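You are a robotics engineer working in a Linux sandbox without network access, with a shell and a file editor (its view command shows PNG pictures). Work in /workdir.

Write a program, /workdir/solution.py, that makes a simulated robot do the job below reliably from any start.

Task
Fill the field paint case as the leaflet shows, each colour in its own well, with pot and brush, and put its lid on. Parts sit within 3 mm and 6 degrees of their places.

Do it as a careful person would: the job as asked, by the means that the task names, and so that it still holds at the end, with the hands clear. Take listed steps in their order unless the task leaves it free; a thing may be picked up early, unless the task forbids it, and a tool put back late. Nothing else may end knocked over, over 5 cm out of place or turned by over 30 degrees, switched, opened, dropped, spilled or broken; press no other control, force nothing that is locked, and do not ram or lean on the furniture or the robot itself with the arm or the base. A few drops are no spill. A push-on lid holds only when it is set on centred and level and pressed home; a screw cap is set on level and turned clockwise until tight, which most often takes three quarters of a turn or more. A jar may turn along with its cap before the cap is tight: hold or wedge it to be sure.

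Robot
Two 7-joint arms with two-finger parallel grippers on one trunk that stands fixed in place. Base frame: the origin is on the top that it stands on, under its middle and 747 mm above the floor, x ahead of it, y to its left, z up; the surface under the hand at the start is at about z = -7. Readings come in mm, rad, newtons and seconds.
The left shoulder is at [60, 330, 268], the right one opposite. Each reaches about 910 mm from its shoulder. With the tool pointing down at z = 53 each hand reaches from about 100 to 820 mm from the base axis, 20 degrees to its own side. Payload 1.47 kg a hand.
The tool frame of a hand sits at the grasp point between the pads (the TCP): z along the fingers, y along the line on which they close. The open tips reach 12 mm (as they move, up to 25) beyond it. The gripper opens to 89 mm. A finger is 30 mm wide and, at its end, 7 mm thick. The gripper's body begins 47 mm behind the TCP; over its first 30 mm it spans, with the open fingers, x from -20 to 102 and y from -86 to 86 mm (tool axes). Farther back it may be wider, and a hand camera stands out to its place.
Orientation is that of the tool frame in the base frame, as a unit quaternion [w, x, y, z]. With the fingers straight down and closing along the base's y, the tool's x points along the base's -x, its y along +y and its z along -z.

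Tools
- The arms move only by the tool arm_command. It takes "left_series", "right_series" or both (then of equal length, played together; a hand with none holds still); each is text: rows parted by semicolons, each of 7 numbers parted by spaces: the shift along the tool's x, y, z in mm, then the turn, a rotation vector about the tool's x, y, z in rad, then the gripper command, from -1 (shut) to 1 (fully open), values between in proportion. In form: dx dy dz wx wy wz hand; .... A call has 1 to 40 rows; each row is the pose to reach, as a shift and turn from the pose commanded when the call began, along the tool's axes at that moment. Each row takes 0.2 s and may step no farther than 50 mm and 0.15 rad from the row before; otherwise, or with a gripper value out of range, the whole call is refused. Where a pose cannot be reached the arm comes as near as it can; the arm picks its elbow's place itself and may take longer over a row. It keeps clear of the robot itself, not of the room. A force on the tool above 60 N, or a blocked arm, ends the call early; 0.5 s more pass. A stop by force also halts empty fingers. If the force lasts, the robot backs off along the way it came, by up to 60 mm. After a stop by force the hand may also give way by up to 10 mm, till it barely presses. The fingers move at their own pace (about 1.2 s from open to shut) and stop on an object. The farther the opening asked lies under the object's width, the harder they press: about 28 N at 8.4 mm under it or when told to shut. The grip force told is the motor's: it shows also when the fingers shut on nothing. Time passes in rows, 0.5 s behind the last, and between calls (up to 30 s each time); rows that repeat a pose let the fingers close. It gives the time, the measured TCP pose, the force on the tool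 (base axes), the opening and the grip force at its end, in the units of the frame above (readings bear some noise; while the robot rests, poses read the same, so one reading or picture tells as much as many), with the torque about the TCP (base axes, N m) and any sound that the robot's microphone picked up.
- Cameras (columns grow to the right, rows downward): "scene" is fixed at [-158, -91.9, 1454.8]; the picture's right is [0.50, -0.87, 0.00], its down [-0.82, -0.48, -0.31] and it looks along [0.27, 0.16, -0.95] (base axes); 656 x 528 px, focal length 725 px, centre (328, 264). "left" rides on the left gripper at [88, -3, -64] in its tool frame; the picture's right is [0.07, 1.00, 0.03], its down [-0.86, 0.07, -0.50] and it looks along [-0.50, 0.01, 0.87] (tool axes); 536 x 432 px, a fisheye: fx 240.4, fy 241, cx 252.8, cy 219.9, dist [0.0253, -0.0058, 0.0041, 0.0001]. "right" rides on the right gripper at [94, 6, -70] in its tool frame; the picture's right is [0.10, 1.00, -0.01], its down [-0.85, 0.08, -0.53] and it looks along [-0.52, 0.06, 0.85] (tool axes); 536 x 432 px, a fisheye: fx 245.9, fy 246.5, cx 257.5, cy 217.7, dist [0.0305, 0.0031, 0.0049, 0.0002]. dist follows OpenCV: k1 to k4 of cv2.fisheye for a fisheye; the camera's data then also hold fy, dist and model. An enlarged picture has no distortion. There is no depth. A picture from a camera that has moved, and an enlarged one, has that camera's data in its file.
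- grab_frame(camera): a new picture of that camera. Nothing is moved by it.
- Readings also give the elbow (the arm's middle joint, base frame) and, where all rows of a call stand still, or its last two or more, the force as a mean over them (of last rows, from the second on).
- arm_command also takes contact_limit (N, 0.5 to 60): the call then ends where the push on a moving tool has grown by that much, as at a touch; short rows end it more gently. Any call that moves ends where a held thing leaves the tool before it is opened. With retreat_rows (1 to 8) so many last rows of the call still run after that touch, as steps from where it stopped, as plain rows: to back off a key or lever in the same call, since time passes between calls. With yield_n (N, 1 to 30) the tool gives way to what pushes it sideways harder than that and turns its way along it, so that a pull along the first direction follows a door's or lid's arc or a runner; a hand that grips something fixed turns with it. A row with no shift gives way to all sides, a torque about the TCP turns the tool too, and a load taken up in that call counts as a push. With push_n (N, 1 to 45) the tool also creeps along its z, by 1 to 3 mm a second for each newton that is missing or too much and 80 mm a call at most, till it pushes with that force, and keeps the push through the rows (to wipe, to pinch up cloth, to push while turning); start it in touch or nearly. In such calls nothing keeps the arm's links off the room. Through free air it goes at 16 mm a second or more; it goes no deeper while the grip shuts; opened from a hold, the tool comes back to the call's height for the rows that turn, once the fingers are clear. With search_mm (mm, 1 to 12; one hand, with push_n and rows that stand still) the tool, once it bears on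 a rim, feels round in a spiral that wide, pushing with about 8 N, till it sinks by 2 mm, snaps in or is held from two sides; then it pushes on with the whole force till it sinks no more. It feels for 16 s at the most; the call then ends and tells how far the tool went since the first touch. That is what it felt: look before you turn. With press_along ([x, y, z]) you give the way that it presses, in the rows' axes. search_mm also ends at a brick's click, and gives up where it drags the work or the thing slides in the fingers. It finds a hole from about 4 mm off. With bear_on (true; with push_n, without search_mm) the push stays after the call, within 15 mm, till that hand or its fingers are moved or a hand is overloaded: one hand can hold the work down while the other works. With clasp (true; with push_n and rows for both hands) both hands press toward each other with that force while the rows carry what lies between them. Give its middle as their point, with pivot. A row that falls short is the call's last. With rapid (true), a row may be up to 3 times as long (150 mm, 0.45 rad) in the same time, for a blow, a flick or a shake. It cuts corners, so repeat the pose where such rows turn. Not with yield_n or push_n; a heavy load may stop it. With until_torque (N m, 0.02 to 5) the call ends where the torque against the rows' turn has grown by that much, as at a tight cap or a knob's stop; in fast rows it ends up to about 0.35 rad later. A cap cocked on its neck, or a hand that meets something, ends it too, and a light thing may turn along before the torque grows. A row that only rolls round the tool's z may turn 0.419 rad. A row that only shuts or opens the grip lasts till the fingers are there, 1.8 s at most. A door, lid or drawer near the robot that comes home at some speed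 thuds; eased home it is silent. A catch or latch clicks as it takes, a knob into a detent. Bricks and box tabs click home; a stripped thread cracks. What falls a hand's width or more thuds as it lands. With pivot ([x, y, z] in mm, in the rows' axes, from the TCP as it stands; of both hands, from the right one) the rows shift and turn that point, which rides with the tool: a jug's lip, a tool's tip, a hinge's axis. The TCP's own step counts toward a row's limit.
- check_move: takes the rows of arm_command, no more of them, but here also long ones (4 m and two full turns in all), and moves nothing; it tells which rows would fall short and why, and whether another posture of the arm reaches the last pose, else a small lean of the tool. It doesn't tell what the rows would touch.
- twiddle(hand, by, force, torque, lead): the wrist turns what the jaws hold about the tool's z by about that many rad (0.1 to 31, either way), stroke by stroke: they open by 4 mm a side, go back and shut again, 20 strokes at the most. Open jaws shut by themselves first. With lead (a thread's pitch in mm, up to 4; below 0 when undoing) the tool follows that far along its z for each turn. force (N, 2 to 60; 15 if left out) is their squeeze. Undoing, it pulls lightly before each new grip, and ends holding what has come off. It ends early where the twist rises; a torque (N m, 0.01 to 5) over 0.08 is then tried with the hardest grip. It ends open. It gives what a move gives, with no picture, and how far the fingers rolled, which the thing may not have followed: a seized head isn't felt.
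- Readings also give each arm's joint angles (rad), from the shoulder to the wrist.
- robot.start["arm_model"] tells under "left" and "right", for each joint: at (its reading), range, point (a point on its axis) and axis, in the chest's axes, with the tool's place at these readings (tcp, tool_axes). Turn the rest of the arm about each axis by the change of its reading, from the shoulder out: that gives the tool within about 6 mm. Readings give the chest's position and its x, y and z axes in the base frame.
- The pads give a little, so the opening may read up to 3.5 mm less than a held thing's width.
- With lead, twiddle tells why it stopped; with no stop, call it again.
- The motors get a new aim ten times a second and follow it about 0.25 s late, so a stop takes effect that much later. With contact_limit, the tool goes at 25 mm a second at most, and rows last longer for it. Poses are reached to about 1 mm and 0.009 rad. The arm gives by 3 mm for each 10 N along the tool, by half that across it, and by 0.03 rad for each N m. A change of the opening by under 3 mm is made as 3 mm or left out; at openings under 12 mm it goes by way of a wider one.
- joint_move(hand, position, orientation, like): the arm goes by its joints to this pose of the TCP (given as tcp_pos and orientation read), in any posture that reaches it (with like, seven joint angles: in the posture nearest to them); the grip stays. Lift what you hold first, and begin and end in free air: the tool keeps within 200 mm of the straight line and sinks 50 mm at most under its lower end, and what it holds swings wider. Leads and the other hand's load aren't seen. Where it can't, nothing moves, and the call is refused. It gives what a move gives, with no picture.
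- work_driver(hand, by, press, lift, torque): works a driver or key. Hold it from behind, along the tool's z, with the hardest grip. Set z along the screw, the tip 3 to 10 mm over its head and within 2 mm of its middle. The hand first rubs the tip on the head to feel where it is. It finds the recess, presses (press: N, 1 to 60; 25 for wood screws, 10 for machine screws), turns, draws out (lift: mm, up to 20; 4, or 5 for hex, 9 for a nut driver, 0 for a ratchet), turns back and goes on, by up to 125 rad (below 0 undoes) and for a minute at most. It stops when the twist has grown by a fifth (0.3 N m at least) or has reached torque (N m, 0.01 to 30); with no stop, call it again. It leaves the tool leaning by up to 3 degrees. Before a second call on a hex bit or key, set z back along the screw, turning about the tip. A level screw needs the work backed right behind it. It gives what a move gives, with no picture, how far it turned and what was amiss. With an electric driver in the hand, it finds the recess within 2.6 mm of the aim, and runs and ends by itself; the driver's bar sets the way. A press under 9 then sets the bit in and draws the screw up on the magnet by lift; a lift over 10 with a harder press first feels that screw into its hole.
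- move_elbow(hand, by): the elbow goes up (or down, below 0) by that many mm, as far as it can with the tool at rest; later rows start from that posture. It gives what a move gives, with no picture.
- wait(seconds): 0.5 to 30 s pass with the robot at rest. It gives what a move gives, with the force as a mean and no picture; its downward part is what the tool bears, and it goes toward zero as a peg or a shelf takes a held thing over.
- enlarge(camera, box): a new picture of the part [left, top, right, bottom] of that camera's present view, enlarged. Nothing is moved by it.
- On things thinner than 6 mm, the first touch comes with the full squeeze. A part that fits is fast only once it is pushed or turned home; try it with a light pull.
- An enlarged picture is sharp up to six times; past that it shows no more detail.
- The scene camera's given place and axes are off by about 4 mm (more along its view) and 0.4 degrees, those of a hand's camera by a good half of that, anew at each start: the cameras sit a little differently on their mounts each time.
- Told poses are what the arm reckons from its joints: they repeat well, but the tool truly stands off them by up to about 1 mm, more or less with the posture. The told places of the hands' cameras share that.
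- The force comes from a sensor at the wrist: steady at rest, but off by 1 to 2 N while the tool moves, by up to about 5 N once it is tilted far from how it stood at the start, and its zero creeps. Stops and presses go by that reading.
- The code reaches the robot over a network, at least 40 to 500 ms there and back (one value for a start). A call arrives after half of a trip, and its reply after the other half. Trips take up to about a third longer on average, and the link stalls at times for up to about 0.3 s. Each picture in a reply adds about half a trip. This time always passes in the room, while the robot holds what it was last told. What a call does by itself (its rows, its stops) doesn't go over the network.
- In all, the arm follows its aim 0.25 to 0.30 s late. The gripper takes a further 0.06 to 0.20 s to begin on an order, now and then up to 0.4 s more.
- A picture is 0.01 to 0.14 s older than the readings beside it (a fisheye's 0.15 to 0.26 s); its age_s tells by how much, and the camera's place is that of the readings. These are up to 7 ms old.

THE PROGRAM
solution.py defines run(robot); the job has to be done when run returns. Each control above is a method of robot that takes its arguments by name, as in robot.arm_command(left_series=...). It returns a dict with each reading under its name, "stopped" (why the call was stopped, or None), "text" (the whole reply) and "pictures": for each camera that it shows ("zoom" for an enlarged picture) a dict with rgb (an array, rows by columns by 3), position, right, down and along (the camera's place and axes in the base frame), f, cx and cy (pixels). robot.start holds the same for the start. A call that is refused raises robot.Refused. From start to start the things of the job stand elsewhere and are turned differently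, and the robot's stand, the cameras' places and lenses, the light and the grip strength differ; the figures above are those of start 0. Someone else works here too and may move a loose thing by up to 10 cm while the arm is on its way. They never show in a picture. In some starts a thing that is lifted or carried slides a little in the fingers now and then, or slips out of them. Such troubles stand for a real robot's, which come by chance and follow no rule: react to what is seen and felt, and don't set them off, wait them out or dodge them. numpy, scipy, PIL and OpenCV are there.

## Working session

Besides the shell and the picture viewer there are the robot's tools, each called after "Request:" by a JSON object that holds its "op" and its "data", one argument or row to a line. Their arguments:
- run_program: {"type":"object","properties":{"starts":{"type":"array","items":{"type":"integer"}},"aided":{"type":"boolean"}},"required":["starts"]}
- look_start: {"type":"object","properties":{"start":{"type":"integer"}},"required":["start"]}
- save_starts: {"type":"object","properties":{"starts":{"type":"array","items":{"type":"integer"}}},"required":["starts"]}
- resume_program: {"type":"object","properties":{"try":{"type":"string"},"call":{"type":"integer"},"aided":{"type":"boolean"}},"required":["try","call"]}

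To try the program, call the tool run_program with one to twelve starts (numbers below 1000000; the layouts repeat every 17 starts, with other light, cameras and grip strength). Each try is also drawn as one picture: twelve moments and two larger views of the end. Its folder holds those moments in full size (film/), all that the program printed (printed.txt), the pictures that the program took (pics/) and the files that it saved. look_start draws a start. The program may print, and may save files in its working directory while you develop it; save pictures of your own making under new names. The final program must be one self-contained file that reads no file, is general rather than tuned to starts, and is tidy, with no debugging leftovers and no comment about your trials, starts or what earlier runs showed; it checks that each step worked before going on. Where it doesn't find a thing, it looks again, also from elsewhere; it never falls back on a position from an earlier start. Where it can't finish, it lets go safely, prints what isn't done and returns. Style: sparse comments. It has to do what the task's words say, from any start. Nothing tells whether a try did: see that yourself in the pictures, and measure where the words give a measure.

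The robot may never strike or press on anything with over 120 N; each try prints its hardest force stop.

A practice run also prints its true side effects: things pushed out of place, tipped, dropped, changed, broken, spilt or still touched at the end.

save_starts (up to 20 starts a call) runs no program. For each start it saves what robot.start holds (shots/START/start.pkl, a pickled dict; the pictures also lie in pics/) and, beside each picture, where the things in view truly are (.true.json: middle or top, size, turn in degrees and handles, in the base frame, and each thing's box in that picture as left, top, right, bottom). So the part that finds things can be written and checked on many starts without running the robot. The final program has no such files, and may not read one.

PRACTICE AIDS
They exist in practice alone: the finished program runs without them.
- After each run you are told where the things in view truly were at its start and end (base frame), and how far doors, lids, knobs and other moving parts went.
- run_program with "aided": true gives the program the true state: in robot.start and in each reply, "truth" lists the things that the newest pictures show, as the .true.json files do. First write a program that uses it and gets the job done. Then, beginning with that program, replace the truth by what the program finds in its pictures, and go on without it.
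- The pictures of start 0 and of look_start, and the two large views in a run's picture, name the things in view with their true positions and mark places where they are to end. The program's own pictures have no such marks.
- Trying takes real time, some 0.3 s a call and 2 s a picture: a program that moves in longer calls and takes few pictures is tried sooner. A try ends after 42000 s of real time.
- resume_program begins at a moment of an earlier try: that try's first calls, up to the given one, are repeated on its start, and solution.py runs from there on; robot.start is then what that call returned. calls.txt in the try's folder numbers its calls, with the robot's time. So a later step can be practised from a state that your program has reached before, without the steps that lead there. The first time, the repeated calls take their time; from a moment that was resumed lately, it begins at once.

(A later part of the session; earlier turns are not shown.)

View /tmp/a.png

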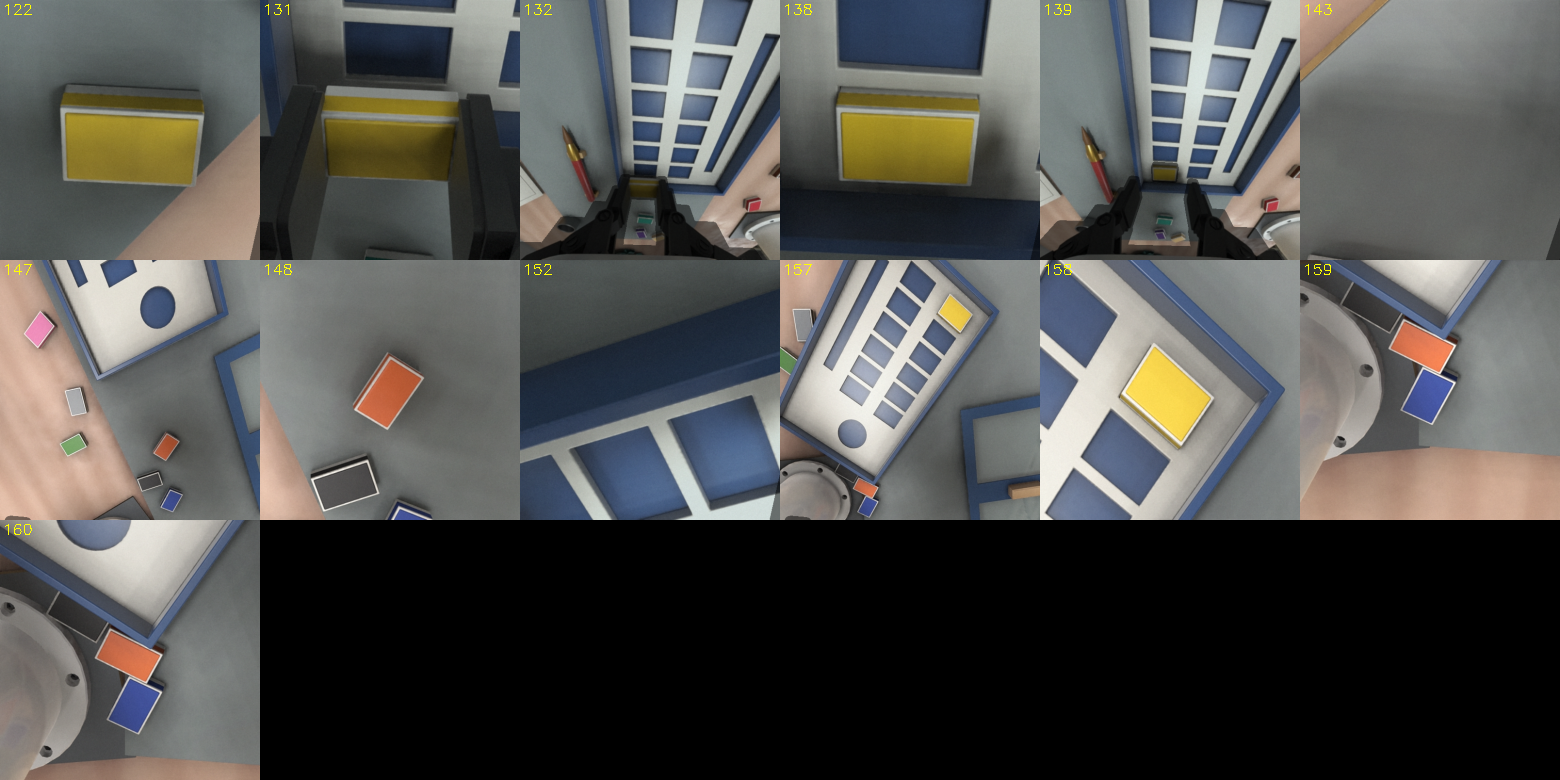

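```bash
cd /workdir && wc -l src/*.py dev/*.py && cat src/a_core.py src/b_view.py
```

```text
   170 src/a_core.py
   181 src/b_view.py
   161 src/c_arm.py
    97 src/d_shapes.py
   185 src/e_find.py
   180 src/f_parts.py
   220 src/g_room.py
   254 src/h_scout.py
   216 src/i_job.py
    59 dev/base.py
     9 dev/ed.py
    61 dev/exp1.py
    72 dev/exp2.py
    46 dev/exp3.py
    10 dev/exp4.py
    91 dev/geo.py
    52 dev/geo2.py
    34 dev/geo3.py
     9 dev/l.py
    51 dev/lib.py
    12 dev/mont.py
    38 dev/plan_test.py
    26 dev/rect.py
    16 dev/sv.py
    35 dev/tail.py
     7 dev/tr.py
  2292 total
"""Fill the field paint case as its leaflet shows and put the lid on.

Lengths are in mm. Shapes are nominal; their common scale is measured on the case.
"""
import itertools
from collections import namedtuple
from functools import cached_property

import cv2
import numpy as np
from scipy.optimize import least_squares, linear_sum_assignment
from scipy.spatial.transform import Rotation

X, Y, Z = np.eye(3)
FINGERS_DOWN = np.diag([-1.0, 1.0, -1.0])
FULL_GAP = 88.8


class Trouble(Exception):
    """A step did not work, and may be tried again."""


class GiveUp(Exception):
    """The job cannot be finished."""


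# ---------------------------------------------------------------- geometry

def turn(vector):
    return cv2.Rodrigues(np.asarray(vector, float))[0]


def about(axis, degrees):
    return turn(axis * np.radians(degrees))


def turn_vector(matrix):
    return Rotation.from_matrix(matrix).as_rotvec()


def norm(vectors):
    return np.linalg.norm(vectors, axis=-1)


def unit(vectors):
    return vectors / np.maximum(norm(vectors), 1e-9)[..., None]


def wrap(degrees):
    return (degrees + 180) % 360 - 180


def bearing(vector):
    return np.degrees(np.arctan2(vector[1], vector[0]))


def grid(*values):
    return np.array(list(itertools.product(*values)), float)


def corners(low, high):
    return grid(*zip(low, high))


class Pose:
    def __init__(self, p=(0, 0, 0), R=np.eye(3)):
        self.p, self.R = np.array(p, float), R

    def __call__(self, points):
        return np.asarray(points, float) @ self.R.T + self.p

    def __matmul__(self, other):
        return Pose(self(other.p), self.R @ other.R)

    def __add__(self, shift):
        return Pose(self.p + shift, self.R)

    @property
    def inv(self):
        return Pose(-self.p @ self.R, self.R.T)

    @property
    def yaw(self):
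        return bearing(self.R[:, 1]) - 90

    @property
    def tilt(self):
        return np.degrees(np.arccos(np.clip(self.R[2, 2], -1, 1)))

    def levelled(self):
        return Pose(self.p, about(Z, self.yaw))

    def spun(self, degrees):
        return Pose(self.p, self.R @ about(Z, degrees))

    def backed(self, length):
        return self + -length * self.R[:, 2]

    def at_height(self, z):
        return Pose([*self.p[:2], z], self.R)

    def apart(self, other):
        """Distance in mm and angle in degrees."""
        return norm(other.p - self.p), np.degrees(norm(turn_vector(self.R.T @ other.R)))

    def near(self, other, mm, degrees):
        length, angle = self.apart(other)
        return length <= mm and angle <= degrees

    def toward(self, other, part):
        return Pose(self.p + part * (other.p - self.p), self.R @ turn(part * turn_vector(self.R.T @ other.R)))


def steps(start, goals, mm=40.0, degrees=8.0):
    path = []
    for goal in goals:
        length, angle = start.apart(goal)
        count = max(1, int(np.ceil(max(length / mm, angle / degrees))))
        path += [start.toward(goal, (k + 1) / count) for k in range(count)]
        start = goal
    return path


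def tip_reach(gap):
    """How far the finger tips stand beyond the TCP; they swing on 55 mm links."""
    return np.sqrt(55.0 ** 2 - (35.5 - (FULL_GAP - gap) / 2) ** 2) - 30.0


def finger_boxes(gap, spread=0.0):
    """The room that the fingers take at this gap, and while each opens by spread."""
    tip, half = tip_reach(gap), gap / 2
    boxes = []
    for side in (-1, 1):
        for width, thick, back, front in ((15, 7, 18, 0), (15, 11, 38, 18), (16, 20, 52, 38), (17, 34, 75, 52)):
            inner, outer = sorted((side * half, side * (half + thick + spread)))
            boxes.append(([-width, inner, tip - back], [width, outer, tip - front]))
    return boxes


PALM_BOX = ([-24, -58, -80], [24, 58, -45])
HAND_BOXES = [PALM_BOX, ([-42, -62, -150], [42, 62, -78]), ([-48, -48, -290], [48, 48, -150]),
              ([70, -30, -108], [126, 30, -52]), ([30, -14, -138], [84, 14, -76])]


def blocks(boxes, pose=Pose()):
    """Boxes (low, high) of that frame, each as its middle, half size and three axes."""
    low, high = np.array(boxes, float).transpose(1, 0, 2)
    axes = np.tile(pose.R.T, (len(low), 1, 1))
    return np.concatenate([pose((low + high) / 2)[:, None], (high - low)[:, None] / 2, axes], 1)


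def round_boxes(radius, low, high):
    return [([-a * radius, -b * radius, low], [a * radius, b * radius, high])
            for a, b in ((1, 0.45), (0.8, 0.8), (0.45, 1))]


def clearance(first, second, most=20.0):
    """A lower bound on the distance between two sets of blocks; below 0 where they overlap."""
    def gaps(a, b, axes):
        extent = sum((abs(axes @ block[:, 2:].transpose(0, 2, 1)) * block[:, 1:2]).sum(2) for block in (a, b))
        return (abs((axes * (a[:, :1] - b[:, :1])).sum(2)) - extent).max(1)

    a, b = np.repeat(first, len(second), 0), np.tile(second, (len(first), 1, 1))
    by_faces = gaps(a, b, np.concatenate([a[:, 2:], b[:, 2:]], 1))
    close = by_faces < most
    a, b = a[close], b[close]
    by_edges = gaps(a, b, unit(np.cross(a[:, 2:, None], b[:, None, 2:]).reshape(-1, 9, 3) + 1e-6))
    return np.maximum(by_faces[close], by_edges).min(initial=most)


# ---------------------------------------------------------------- pictures and outlines

class View:
    """An enlarged (pinhole) picture with the camera's and the tool's pose."""

    def __init__(self, picture, camera, tool):
        self.rgb = cv2.GaussianBlur(np.asarray(picture["rgb"], np.float32), (0, 0), 0.7)
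        self.camera, self.tool, self.f = camera, tool, picture["f"]
        self.centre = np.array([picture["cx"], picture["cy"]]) - 0.5
        self.hidden = np.zeros(self.rgb.shape[:2], np.uint8)

    @cached_property
    def white(self):
        return self.rgb.min(2)

    @cached_property
    def bright(self):
        return 100 * np.log(self.rgb[..., :2].mean(2) + 20)

    @cached_property
    def blue(self):
        return self.rgb[..., 2] - 0.92 * self.rgb[..., 0]

    @cached_property
    def red(self):
        return self.rgb[..., 0] - 1.3 * self.rgb[..., 1]

    @cached_property
    def warm(self):
        return 200 * (self.rgb[..., 0] - self.rgb[..., 2]) / (self.rgb[..., 0] + self.rgb[..., 2] + 20)

    def project(self, points, camera=None):
        local = (camera or self.camera).inv(points)
        return local[..., :2] / np.maximum(local[..., 2:], 1.0) * self.f + self.centre

    def rays(self, pixels):
        flat = (np.asarray(pixels, float) - self.centre) / self.f
        return np.concatenate([flat, np.ones_like(flat[..., :1])], -1) @ self.camera.R.T

    def on_level(self, pixels, z):
        rays = self.rays(pixels)
        return self.camera.p + rays * (z - self.camera.p[2]) / np.minimum(rays[..., 2:], -0.05)

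    def density(self, points):
        """Pixels per mm at these points."""
        return self.f / np.maximum(self.camera.inv(points)[..., 2], 20.0)

    def hide(self, points, margin=2.0):
        hull = cv2.convexHull(np.clip(self.project(points), -4000, 4000).astype(np.int32))
        cv2.fillConvexPoly(self.hidden, hull, 1)
        cv2.polylines(self.hidden, [hull], True, 1, max(1, int(2 * margin * self.density(points.mean(0)))))

    def hide_boxes(self, boxes, pose, margin=2.0):
        for box in boxes:
            self.hide(pose(corners(*box)), margin)

    def shows(self, pixels):
        at = np.round(pixels).astype(int)
        inside = np.clip(at, 0, np.array(self.hidden.shape[::-1]) - 1)
        return (at == inside).all(-1) & (self.hidden[inside[..., 1], inside[..., 0]] == 0)

    def colours(self, points):
        pixels = self.project(points)
        return sample(self.rgb, pixels[None])[0][self.shows(pixels)]


def sample(image, pixels):
    pixels = pixels.astype(np.float32)
    return cv2.remap(image, pixels[..., 0], pixels[..., 1], cv2.INTER_LINEAR, borderMode=cv2.BORDER_REPLICATE)


def rectangle(size, centre=(0, 0), step=3.0, trim=1.5):
    """Points along a level rectangle, each with its outward normal."""
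    half = np.array([*size, 0]) / 2
    for out in (X, Y, -X, -Y):
        along = np.cross(Z, out)
        length = abs(half @ along) - trim
        for t in np.linspace(-length, length, max(2, int(2 * length / step) + 1)):
            yield np.array([*centre, 0]) + out * half + t * along, out


def circle(radius, centre=(0, 0), count=36):
    for k in range(count):
        out = about(Z, 360 * k / count) @ X
        yield np.array([*centre, 0]) + radius * out, out


FREE = (30, 30, 30, 40, 40, 40)
LEVEL = (30, 30, 30, 0.01, 0.01, 40)
RESTING = (30, 30, 0.01, 0.01, 0.01, 40)


class Outline:
    """The edges of a thing, as steps in one feature of the picture."""

    def __init__(self, feature, scale, contrast=5.0, signed=True):
        self.feature, self.scale, self.contrast, self.signed = feature, scale, contrast, signed
        self.rows = []

    def add(self, point, along, rise, *faces):
        """The feature grows toward rise; each face (normal, least cosine) has to look at the camera."""
        faces = [*faces, (Z, -2), (Z, -2)][:2]
        self.rows.append(np.hstack([point * self.scale, along, rise, *faces[0], *faces[1]]))

    def level_edge(self, point, out, z, rise, *faces):
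        self.add(point + z * Z, np.cross(Z, out), rise, *faces)

    def wall(self, ring, facing, rise, z_seen, z_unseen):
        """An upright wall bounds the feature at one height if it is seen, else at another."""
        for point, out in ring:
            self.level_edge(point, out, z_seen, rise * out, (facing * out, 0))
            self.level_edge(point, out, z_unseen, rise * out, (-facing * out, 0))

    @cached_property
    def table(self):
        return np.array(self.rows)

    def visible(self, eye):
        rows = self.table
        look = unit(eye - rows[:, :3])
        rows = rows[((look * rows[:, 9:12]).sum(1) > rows[:, 12]) & ((look * rows[:, 13:16]).sum(1) > rows[:, 16])]
        return rows[:, :3], rows[:, 3:6], rows[:, 6:9]

    def match(self, view, pose, reach):
        """Model points, the edge pixels found for them, the edges' normals, and how many were sought."""
        points, along, rise = self.visible(pose.inv(view.camera.p))
        pixels = view.project(pose(points))
        shown = view.shows(pixels)
        points, along, rise, pixels = points[shown], along[shown], rise[shown], pixels[shown]
        if not len(points):
            return points, pixels, pixels, 0
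        normals = unit(view.project(pose(points + 0.1 * along)) - pixels)[:, ::-1] * [-1, 1]
        normals *= np.sign(((view.project(pose(points + 0.1 * rise)) - pixels) * normals).sum(1))[:, None]
        span = np.clip(reach * view.density(pose(points)), 1.6, 60)[:, None]
        offsets = np.arange(-np.ceil(span.max()) - 2, np.ceil(span.max()) + 2.1, 0.5)
        lines = pixels[:, None] + offsets[:, None] * normals[:, None]
        beside = 1.5 * normals[:, None, ::-1] * [-1, 1]
        values = sum(sample(getattr(view, self.feature), lines + k * beside) for k in (-1, 0, 1)) / 3
        slope = values[:, 4:] - values[:, :-4]
        slope = slope if self.signed else abs(slope)
        before, here, after, offsets = slope[:, :-2], slope[:, 1:-1], slope[:, 2:], offsets[3:-3]
        peak = (here >= before) & (here > after) & (here > self.contrast) & (abs(offsets) <= span)
        worth = here * (peak & view.shows(lines[:, 3:-3])) * (1 - 0.5 * (offsets / span) ** 2)
        best = np.arange(len(points)), worth.argmax(1)
        bend = np.minimum(before[best] - 2 * here[best] + after[best], -1e-6)
        shift = offsets[best[1]] + 0.25 * (before[best] - after[best]) / bend
        found = worth[best] > 0
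        return points[found], (pixels + shift[:, None] * normals)[found], normals[found], len(points)

    def fit(self, views, guess, reaches, give=FREE, fewest=20):
        """The pose that lays the edges on the pictures, and the share of them that is borne out.

        give tells how freely the pose may leave the guess: mm along, degrees about the base axes.
        """
        pose = guess
        stiffness = np.diag(1 / np.r_[give[:3], np.radians(give[3:])] ** 2)
        for reach in reaches:
            matches = [(view, *self.match(view, pose, reach)) for view in views]
            if sum(len(match[1]) for match in matches) < fewest:
                return guess, 0.0
            for _ in range(4):
                misses, slopes, pixel = map(np.concatenate, zip(*(edge_misses(pose, *m[:4]) for m in matches)))
                weights = 1 / (1 + (misses / np.maximum(reach / 4, 0.4 * pixel)) ** 2)
                drift = np.r_[pose.p - guess.p, cv2.Rodrigues(pose.R @ guess.R.T)[0].ravel()]
                change = -np.linalg.solve((slopes.T * weights) @ slopes + stiffness,
                                          slopes.T @ (weights * misses) + stiffness @ drift)
                pose = Pose(pose.p + change[:3], turn(change[3:]) @ pose.R)
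        close = (abs(misses) < 0.4 * reaches[-1] + 0.5 * pixel).sum()
        return pose, close / (sum(match[4] for match in matches) + fewest)


def edge_misses(pose, view, points, pixels, normals):
    """Misses across the edges in mm, their slopes by shift and turn, and the size of a pixel."""
    world = pose(points)
    projected = view.project(world)
    pixel = 1 / view.density(world)
    depthward = -((projected - view.centre) * normals).sum(1) / view.f
    push = np.c_[normals, depthward] @ view.camera.R.T
    return ((projected - pixels) * normals).sum(1) * pixel, np.c_[push, np.cross(world - pose.p, push)], pixel
```

```bash
cd /workdir && cat src/c_arm.py src/d_shapes.py
```

```text
# ---------------------------------------------------------------- the arms

def camera_pose(picture):
    axes = np.array([picture["right"], picture["down"], picture["along"]], float).T
    return Pose(picture["position"], Rotation.from_matrix(axes).as_matrix())


class Arm:
    def __init__(self, robot, name):
        self.robot, self.name = robot, name
        model, chest = robot.start["arm_model"][name], np.array(robot.start["chest position"])
        self.rest, self.limits = np.array(model["at"]), np.array(model["range"])
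        self.pivots, self.axes = np.array(model["point"]) + chest, unit(np.array(model["axis"]))
        self.shoulder, self.sense = self.pivots[0], np.sign(self.axes[0, 2])
        self.read(robot.start)
        self.rest_pose = self.aim = self.pose
        self.opening, self.parked = FULL_GAP, False
        self.part = self.held = self.width = None
        self.lens = robot.start["pictures"][name]
        self.told_mount = self.mount = self.pose.inv @ camera_pose(self.lens)

    def read(self, reply):
        w, *xyz = reply[self.name + "_orientation"]
        self.pose = Pose(reply[self.name + "_tcp_pos"], Rotation.from_quat([*xyz, w]).as_matrix())
        self.joints = np.array(reply[self.name + "_joint angles"])
        self.force = np.array(reply[self.name + "_force"])
        self.gap = reply[self.name + "_finger_gap"]

    def forward(self, joints):
        """Tool pose, joint pivots and joint axes at these angles."""
        frame, pivots, axes = Pose(), [], []
        for pivot, axis, angle in zip(self.pivots, self.axes, joints - self.rest):
            pivots.append(frame(pivot))
            axes.append(frame.R @ axis)
            R = turn(axis * angle)
            frame = frame @ Pose(pivot - R @ pivot, R)
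        return frame @ self.rest_pose, np.array(pivots), np.array(axes)

    def outward(self, point):
        """The tool's yaw that keeps the wrist mid-range, with the camera away from the shoulder."""
        return bearing(point - self.shoulder) + 180

    def solve(self, goal, margin=0.03):
        """Joint angles for this tool pose with the elbow up, or None."""
        heading = bearing(goal.backed(250).p - self.shoulder)
        roll = wrap(heading + 180 - goal.yaw)
        joints = np.array([self.sense * np.radians(heading), 0, 0, 2.3, 0, 0.85, self.sense * np.radians(roll)])
        moving = [0, 1, 3, 4, 5, 6]
        for _ in range(25):
            pose, pivots, axes = self.forward(joints)
            miss = np.r_[(goal.p - pose.p) / 300, turn_vector(goal.R @ pose.R.T)]
            if norm(miss) < 1e-3:
                joints[6] = np.radians(wrap(np.degrees(joints[6])))
                inside = (joints > self.limits[:, 0] + margin) & (joints < self.limits[:, 1] - margin)
                return joints if inside.all() and abs(joints[6]) < 2.85 and joints[3] > 0.5 else None
            slopes = np.c_[np.cross(axes, pose.p - pivots) / 300, axes][moving].T
            change = np.linalg.solve(slopes.T @ slopes + 1e-3 * np.eye(6), slopes.T @ miss)
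            joints[moving] += change / max(1.0, abs(change).max() / 0.5)
        return None

    def series(self, path):
        grip = np.clip(2 * self.opening / FULL_GAP - 1, -1, 1)
        rows = [self.aim.inv @ pose for pose in path]
        text = ";".join(" ".join(f"{v:.5f}" for v in (*row.p, *turn_vector(row.R), grip)) for row in rows)
        return {self.name + "_series": text}

    def play(self, path, **options):
        """Run these rows; tells whether a contact limit ended them."""
        for first in range(0, len(path), 40):
            rows = path[first:first + 40]
            reply = self.robot.arm_command(**self.series(rows), **options)
            self.read(reply)
            stopped = reply["stopped"]
            if stopped and "row's line" in stopped:
                line = [self.aim] + steps(self.aim, rows, 0.2, 1.0)
                self.aim = min(line, key=lambda pose: norm(pose.p - self.pose.p))
                return True
            if stopped or not self.pose.near(rows[-1], 4 + 0.4 * norm(self.force), 4):
                self.aim = self.pose
                raise Trouble(stopped or f"the {self.name} hand fell short")
            self.aim = rows[-1]
        return False

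    def move(self, *goals, mm=30.0, degrees=8.0, **options):
        return self.play(steps(self.aim, goals, mm, degrees), **options)

    def approach(self, goal):
        if self.move(goal, mm=5.0, contact_limit=7):
            raise Trouble(f"the {self.name} hand met something")

    def pause(self):
        self.play([self.aim])

    def grip(self, opening):
        self.opening = float(np.clip(opening, 0, FULL_GAP))
        self.pause()

    def body(self, pose):
        """The blocks of the hand and its load."""
        hand = blocks(finger_boxes(self.gap) + HAND_BOXES, pose)
        return np.concatenate([hand, blocks(self.part.boxes, pose @ self.held)]) if self.part else hand

    def can_follow(self, path):
        """Whether the arm gets along these poses, clear of the robot itself."""
        path = path[::-1][::int(np.ceil(len(path) / 40))][::-1]
        try:
            return "fall short" not in self.robot.check_move(**self.series(path))["text"]
        except self.robot.Refused:
            return False

    def swing(self, goal):
        """Go by the joints, through free air; tells whether the robot took the order."""
        x, y, z, w = Rotation.from_matrix(goal.R).as_quat().tolist()
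        try:
            reply = self.robot.joint_move(hand=self.name, position=goal.p.tolist(),
                                          orientation=[w, x, y, z], like=self.solve(goal).tolist())
        except self.robot.Refused:
            return False
        self.read(reply)
        self.aim, self.parked = goal, False
        if reply["stopped"] or not self.pose.near(goal, 5, 3):
            self.aim = self.pose
            raise Trouble(reply["stopped"] or f"the {self.name} hand fell short")
        return True

    def station(self, heading, radius, z):
        """A tool pose about the shoulder; the heading counts toward the other arm."""
        place = self.shoulder * [1, 1, 0] + radius * about(Z, self.sense * heading) @ X + z * Z
        return Pose(place, about(Z, self.outward(place)) @ FINGERS_DOWN)

    def viewpoint(self, target, distance, yaw, pitch, slant=18.0):
        """The tool pose whose camera has the target at this distance, slant degrees off the tool's axis."""
        R = about(Z, yaw) @ FINGERS_DOWN @ about(Y, pitch)
        return Pose(target - R @ (self.mount.p + distance * about(Y, -slant) @ Z), R)

    def fisheye(self, flat):
        radius = np.maximum(norm(flat), 1e-9)[:, None]
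        angle = np.arctan(radius)
        bent = angle * (1 + sum(k * angle ** (2 * n + 2) for n, k in enumerate(self.lens["dist"])))
        return flat * bent / radius * [self.lens["f"], self.lens["fy"]] + [self.lens["cx"], self.lens["cy"]]

    def look(self, points, mask_fingers=True):
        """An enlarged picture that takes in these points, as far as the camera sees them."""
        local = (self.pose @ self.mount).inv(points)
        flat = np.clip(local[:, :2] / np.maximum(local[:, 2:], 1.0), [-1.3, -1.1], [1.3, 0.9])
        middle = (flat.min(0) + flat.max(0)) / 2
        half = np.maximum(np.ptp(flat, axis=0) / 2, 0.2)
        return self.picture(middle - half, middle + half, mask_fingers)

    def picture(self, low, high, mask_fingers=True):
        a, b, c, d = self.fisheye(corners(low, high))
        rows, columns = self.lens["rgb"].shape[:2]
        box = max(a[0], b[0], 0), max(a[1], c[1], 0), min(c[0], d[0], columns), min(b[1], d[1], rows)
        picture = self.robot.enlarge(camera=self.name, box=[int(round(v)) for v in box])["pictures"]["zoom"]
        tool = camera_pose(picture) @ self.told_mount.inv
        view = View(picture, tool @ self.mount, tool)
        if mask_fingers:
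            view.hide_boxes(finger_boxes(self.gap) + [PALM_BOX], tool)
        return view


# ---------------------------------------------------------------- the shapes

# Case frame: origin on the white insert, x toward the pot's well, y toward the first row.
CASE_OUTER, CASE_INNER = (246.0, 155.2), (236.8, 146.0)
CASE_TOP, CASE_FOOT, WELL_DEPTH = 17.6, 8.7, 3.4
WELL_SIZE = (21.05, 32.2)
WELLS = [(-97.58 + 26.52 * k, y) for y in (40.81, -9.28) for k in range(6)]
SLOT, SLOT_SIZE = (-31.56, -50.0), (125.2, 11.66)
POT_WELL = (84.24, 15.25)
BOARD_SIZE, BOARD_THICK = (757.0, 312.5), 10.5
# Pans, pot and brush have their origin in the middle; the brush's x runs to its tip.
PAN_SIZE, CAKE_SIZE = (20.8, 32.05, 11.85), (18.75, 29.95)
BAND_LOW, BAND_HIGH, PAN_RIM = -1.45, 4.0, 5.2
POT_RADIUS, POT_BORE, POT_HEIGHT = 18.9, 16.0, 20.0
BRUSH_SIZE, FERRULE = (123.0, 11.3, 11.3), 20.8
# Lid frame: origin on top of the frame, under the knob.
LID_THICK, LID_FOOT = 4.3, 10.0
WINDOW_SIZE, WINDOW_X = (92.95, 127.15), 62.48
KNOB_SIZE = (15.1, 41.35, 19.0)
# The leaflet's picture from above: its scale, and the sheet about its middle.
PLAN_SCALE, SHEET_BOX = 0.44, ([-360, -70, -150], [90, 270, 6])


def case_outline(scale, filled=()):
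    """Filled holds the seats (their places) whose edges are covered."""
    outline = Outline("blue", scale)
    holes = {well: rectangle(WELL_SIZE, well, 4) for well in WELLS}
    holes[SLOT], holes[POT_WELL] = rectangle(SLOT_SIZE, SLOT, 4), circle(POT_RADIUS, POT_WELL)
    for place, ring in holes.items():
        if all(norm(seat - place) > 5 for seat in filled):
            outline.wall(ring, -1, -1, -WELL_DEPTH, 0)
    outline.wall(rectangle(CASE_INNER, step=5, trim=12), -1, 1, 0, CASE_TOP)
    for point, out in rectangle(CASE_OUTER, step=5, trim=5):
        outline.level_edge(point, out, CASE_TOP, -out, (-out, 0))
        outline.level_edge(point, out, 1 - CASE_FOOT, -out, (out, 0))
    return outline


def lid_outline(scale):
    outline = Outline("blue", scale)
    outline.wall(rectangle(CASE_OUTER, step=5, trim=5), 1, -1, -LID_THICK, 0)
    for side in (-1, 1):
        outline.wall(rectangle(WINDOW_SIZE, (side * WINDOW_X, 0), 5, 3), -1, 1, -0.5, 0)
    return outline


def board_outline(scale):
    outline = Outline("warm", scale, 3.0)
    for point, out in rectangle(BOARD_SIZE, step=8, trim=5):
        outline.level_edge(point, out, 0, out)
    return outline


def pan_outline(scale):
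    outline = Outline("white", scale, 4.0)
    half = np.array(PAN_SIZE) / 2
    bottom = 0.3 - half[2]
    for point, out in rectangle(CAKE_SIZE, step=2):
        outline.level_edge(point, out, PAN_RIM, out, (Z, 0.2), (out, -0.3))
        outline.level_edge(point, out, PAN_RIM + 0.35, out, (Z + 0.75 * out, 0), (-out, 0.3))
    for point, out in rectangle(PAN_SIZE[:2], step=2):
        outline.level_edge(point - 0.05 * out, out, PAN_RIM, -out, (Z + 0.75 * out, 0), (-out, 0))
        outline.level_edge(point, out, PAN_RIM, -Z, (-Z, 0), (out, 0.4))
        outline.level_edge(point + 0.2 * out, out, BAND_HIGH, Z - out, (Z, 0.5), (out, 0))
        outline.level_edge(point + 0.2 * out, out, BAND_HIGH, Z, (-Z, -0.5), (out, 0.4))
        outline.level_edge(point + 0.2 * out, out, BAND_LOW, -Z, (out, 0.3))
        outline.level_edge(point, out, bottom, Z, (Z, 0), (out, 0.6))
        outline.level_edge(point, out, bottom, -out, (-Z, 0.2), (-out, 0))
    for out, side in itertools.product((X, Y, -X, -Y), (-1, 1)):
        end = side * np.cross(Z, out)
        for z in np.linspace(bottom + 0.8, BAND_LOW - 0.8, 3):
            outline.add((out + end) * half + z * Z, Z, -end, (out, 0.6), (-end, 0))
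    return outline


def pot_outline(scale):
    outline = Outline("bright", scale, 2.5, signed=False)
    for radius in (POT_RADIUS, POT_BORE):
        for point, out in circle(radius, count=72):
            outline.level_edge(point, out, POT_HEIGHT / 2 - 0.7, out)
    return outline


def brush_outline(scale):
    """The red handle: its silhouette, its end and its border with the ferrule."""
    outline = Outline("red", scale, 6.0)
    end, radius = BRUSH_SIZE[0] / 2, BRUSH_SIZE[1] / 2
    for angle in range(0, 360, 10):
        out = about(X, angle) @ Z
        for x in np.arange(8 - end, FERRULE - 2, 1.5):
            outline.add(x * X + radius * out, X, -out, (out, -0.087), (-out, -0.087))
        outline.add(FERRULE * X + radius * out, np.cross(X, out), -X, (out, 0.55))
        outline.add(-end * X + 0.62 * radius * out, np.cross(X, out), X, (out, 0.55), (X, 0))
        outline.add(-end * X + 0.62 * radius * out, np.cross(X, out), X, (-out, 0.55), (-X, 0))
    return outline
```

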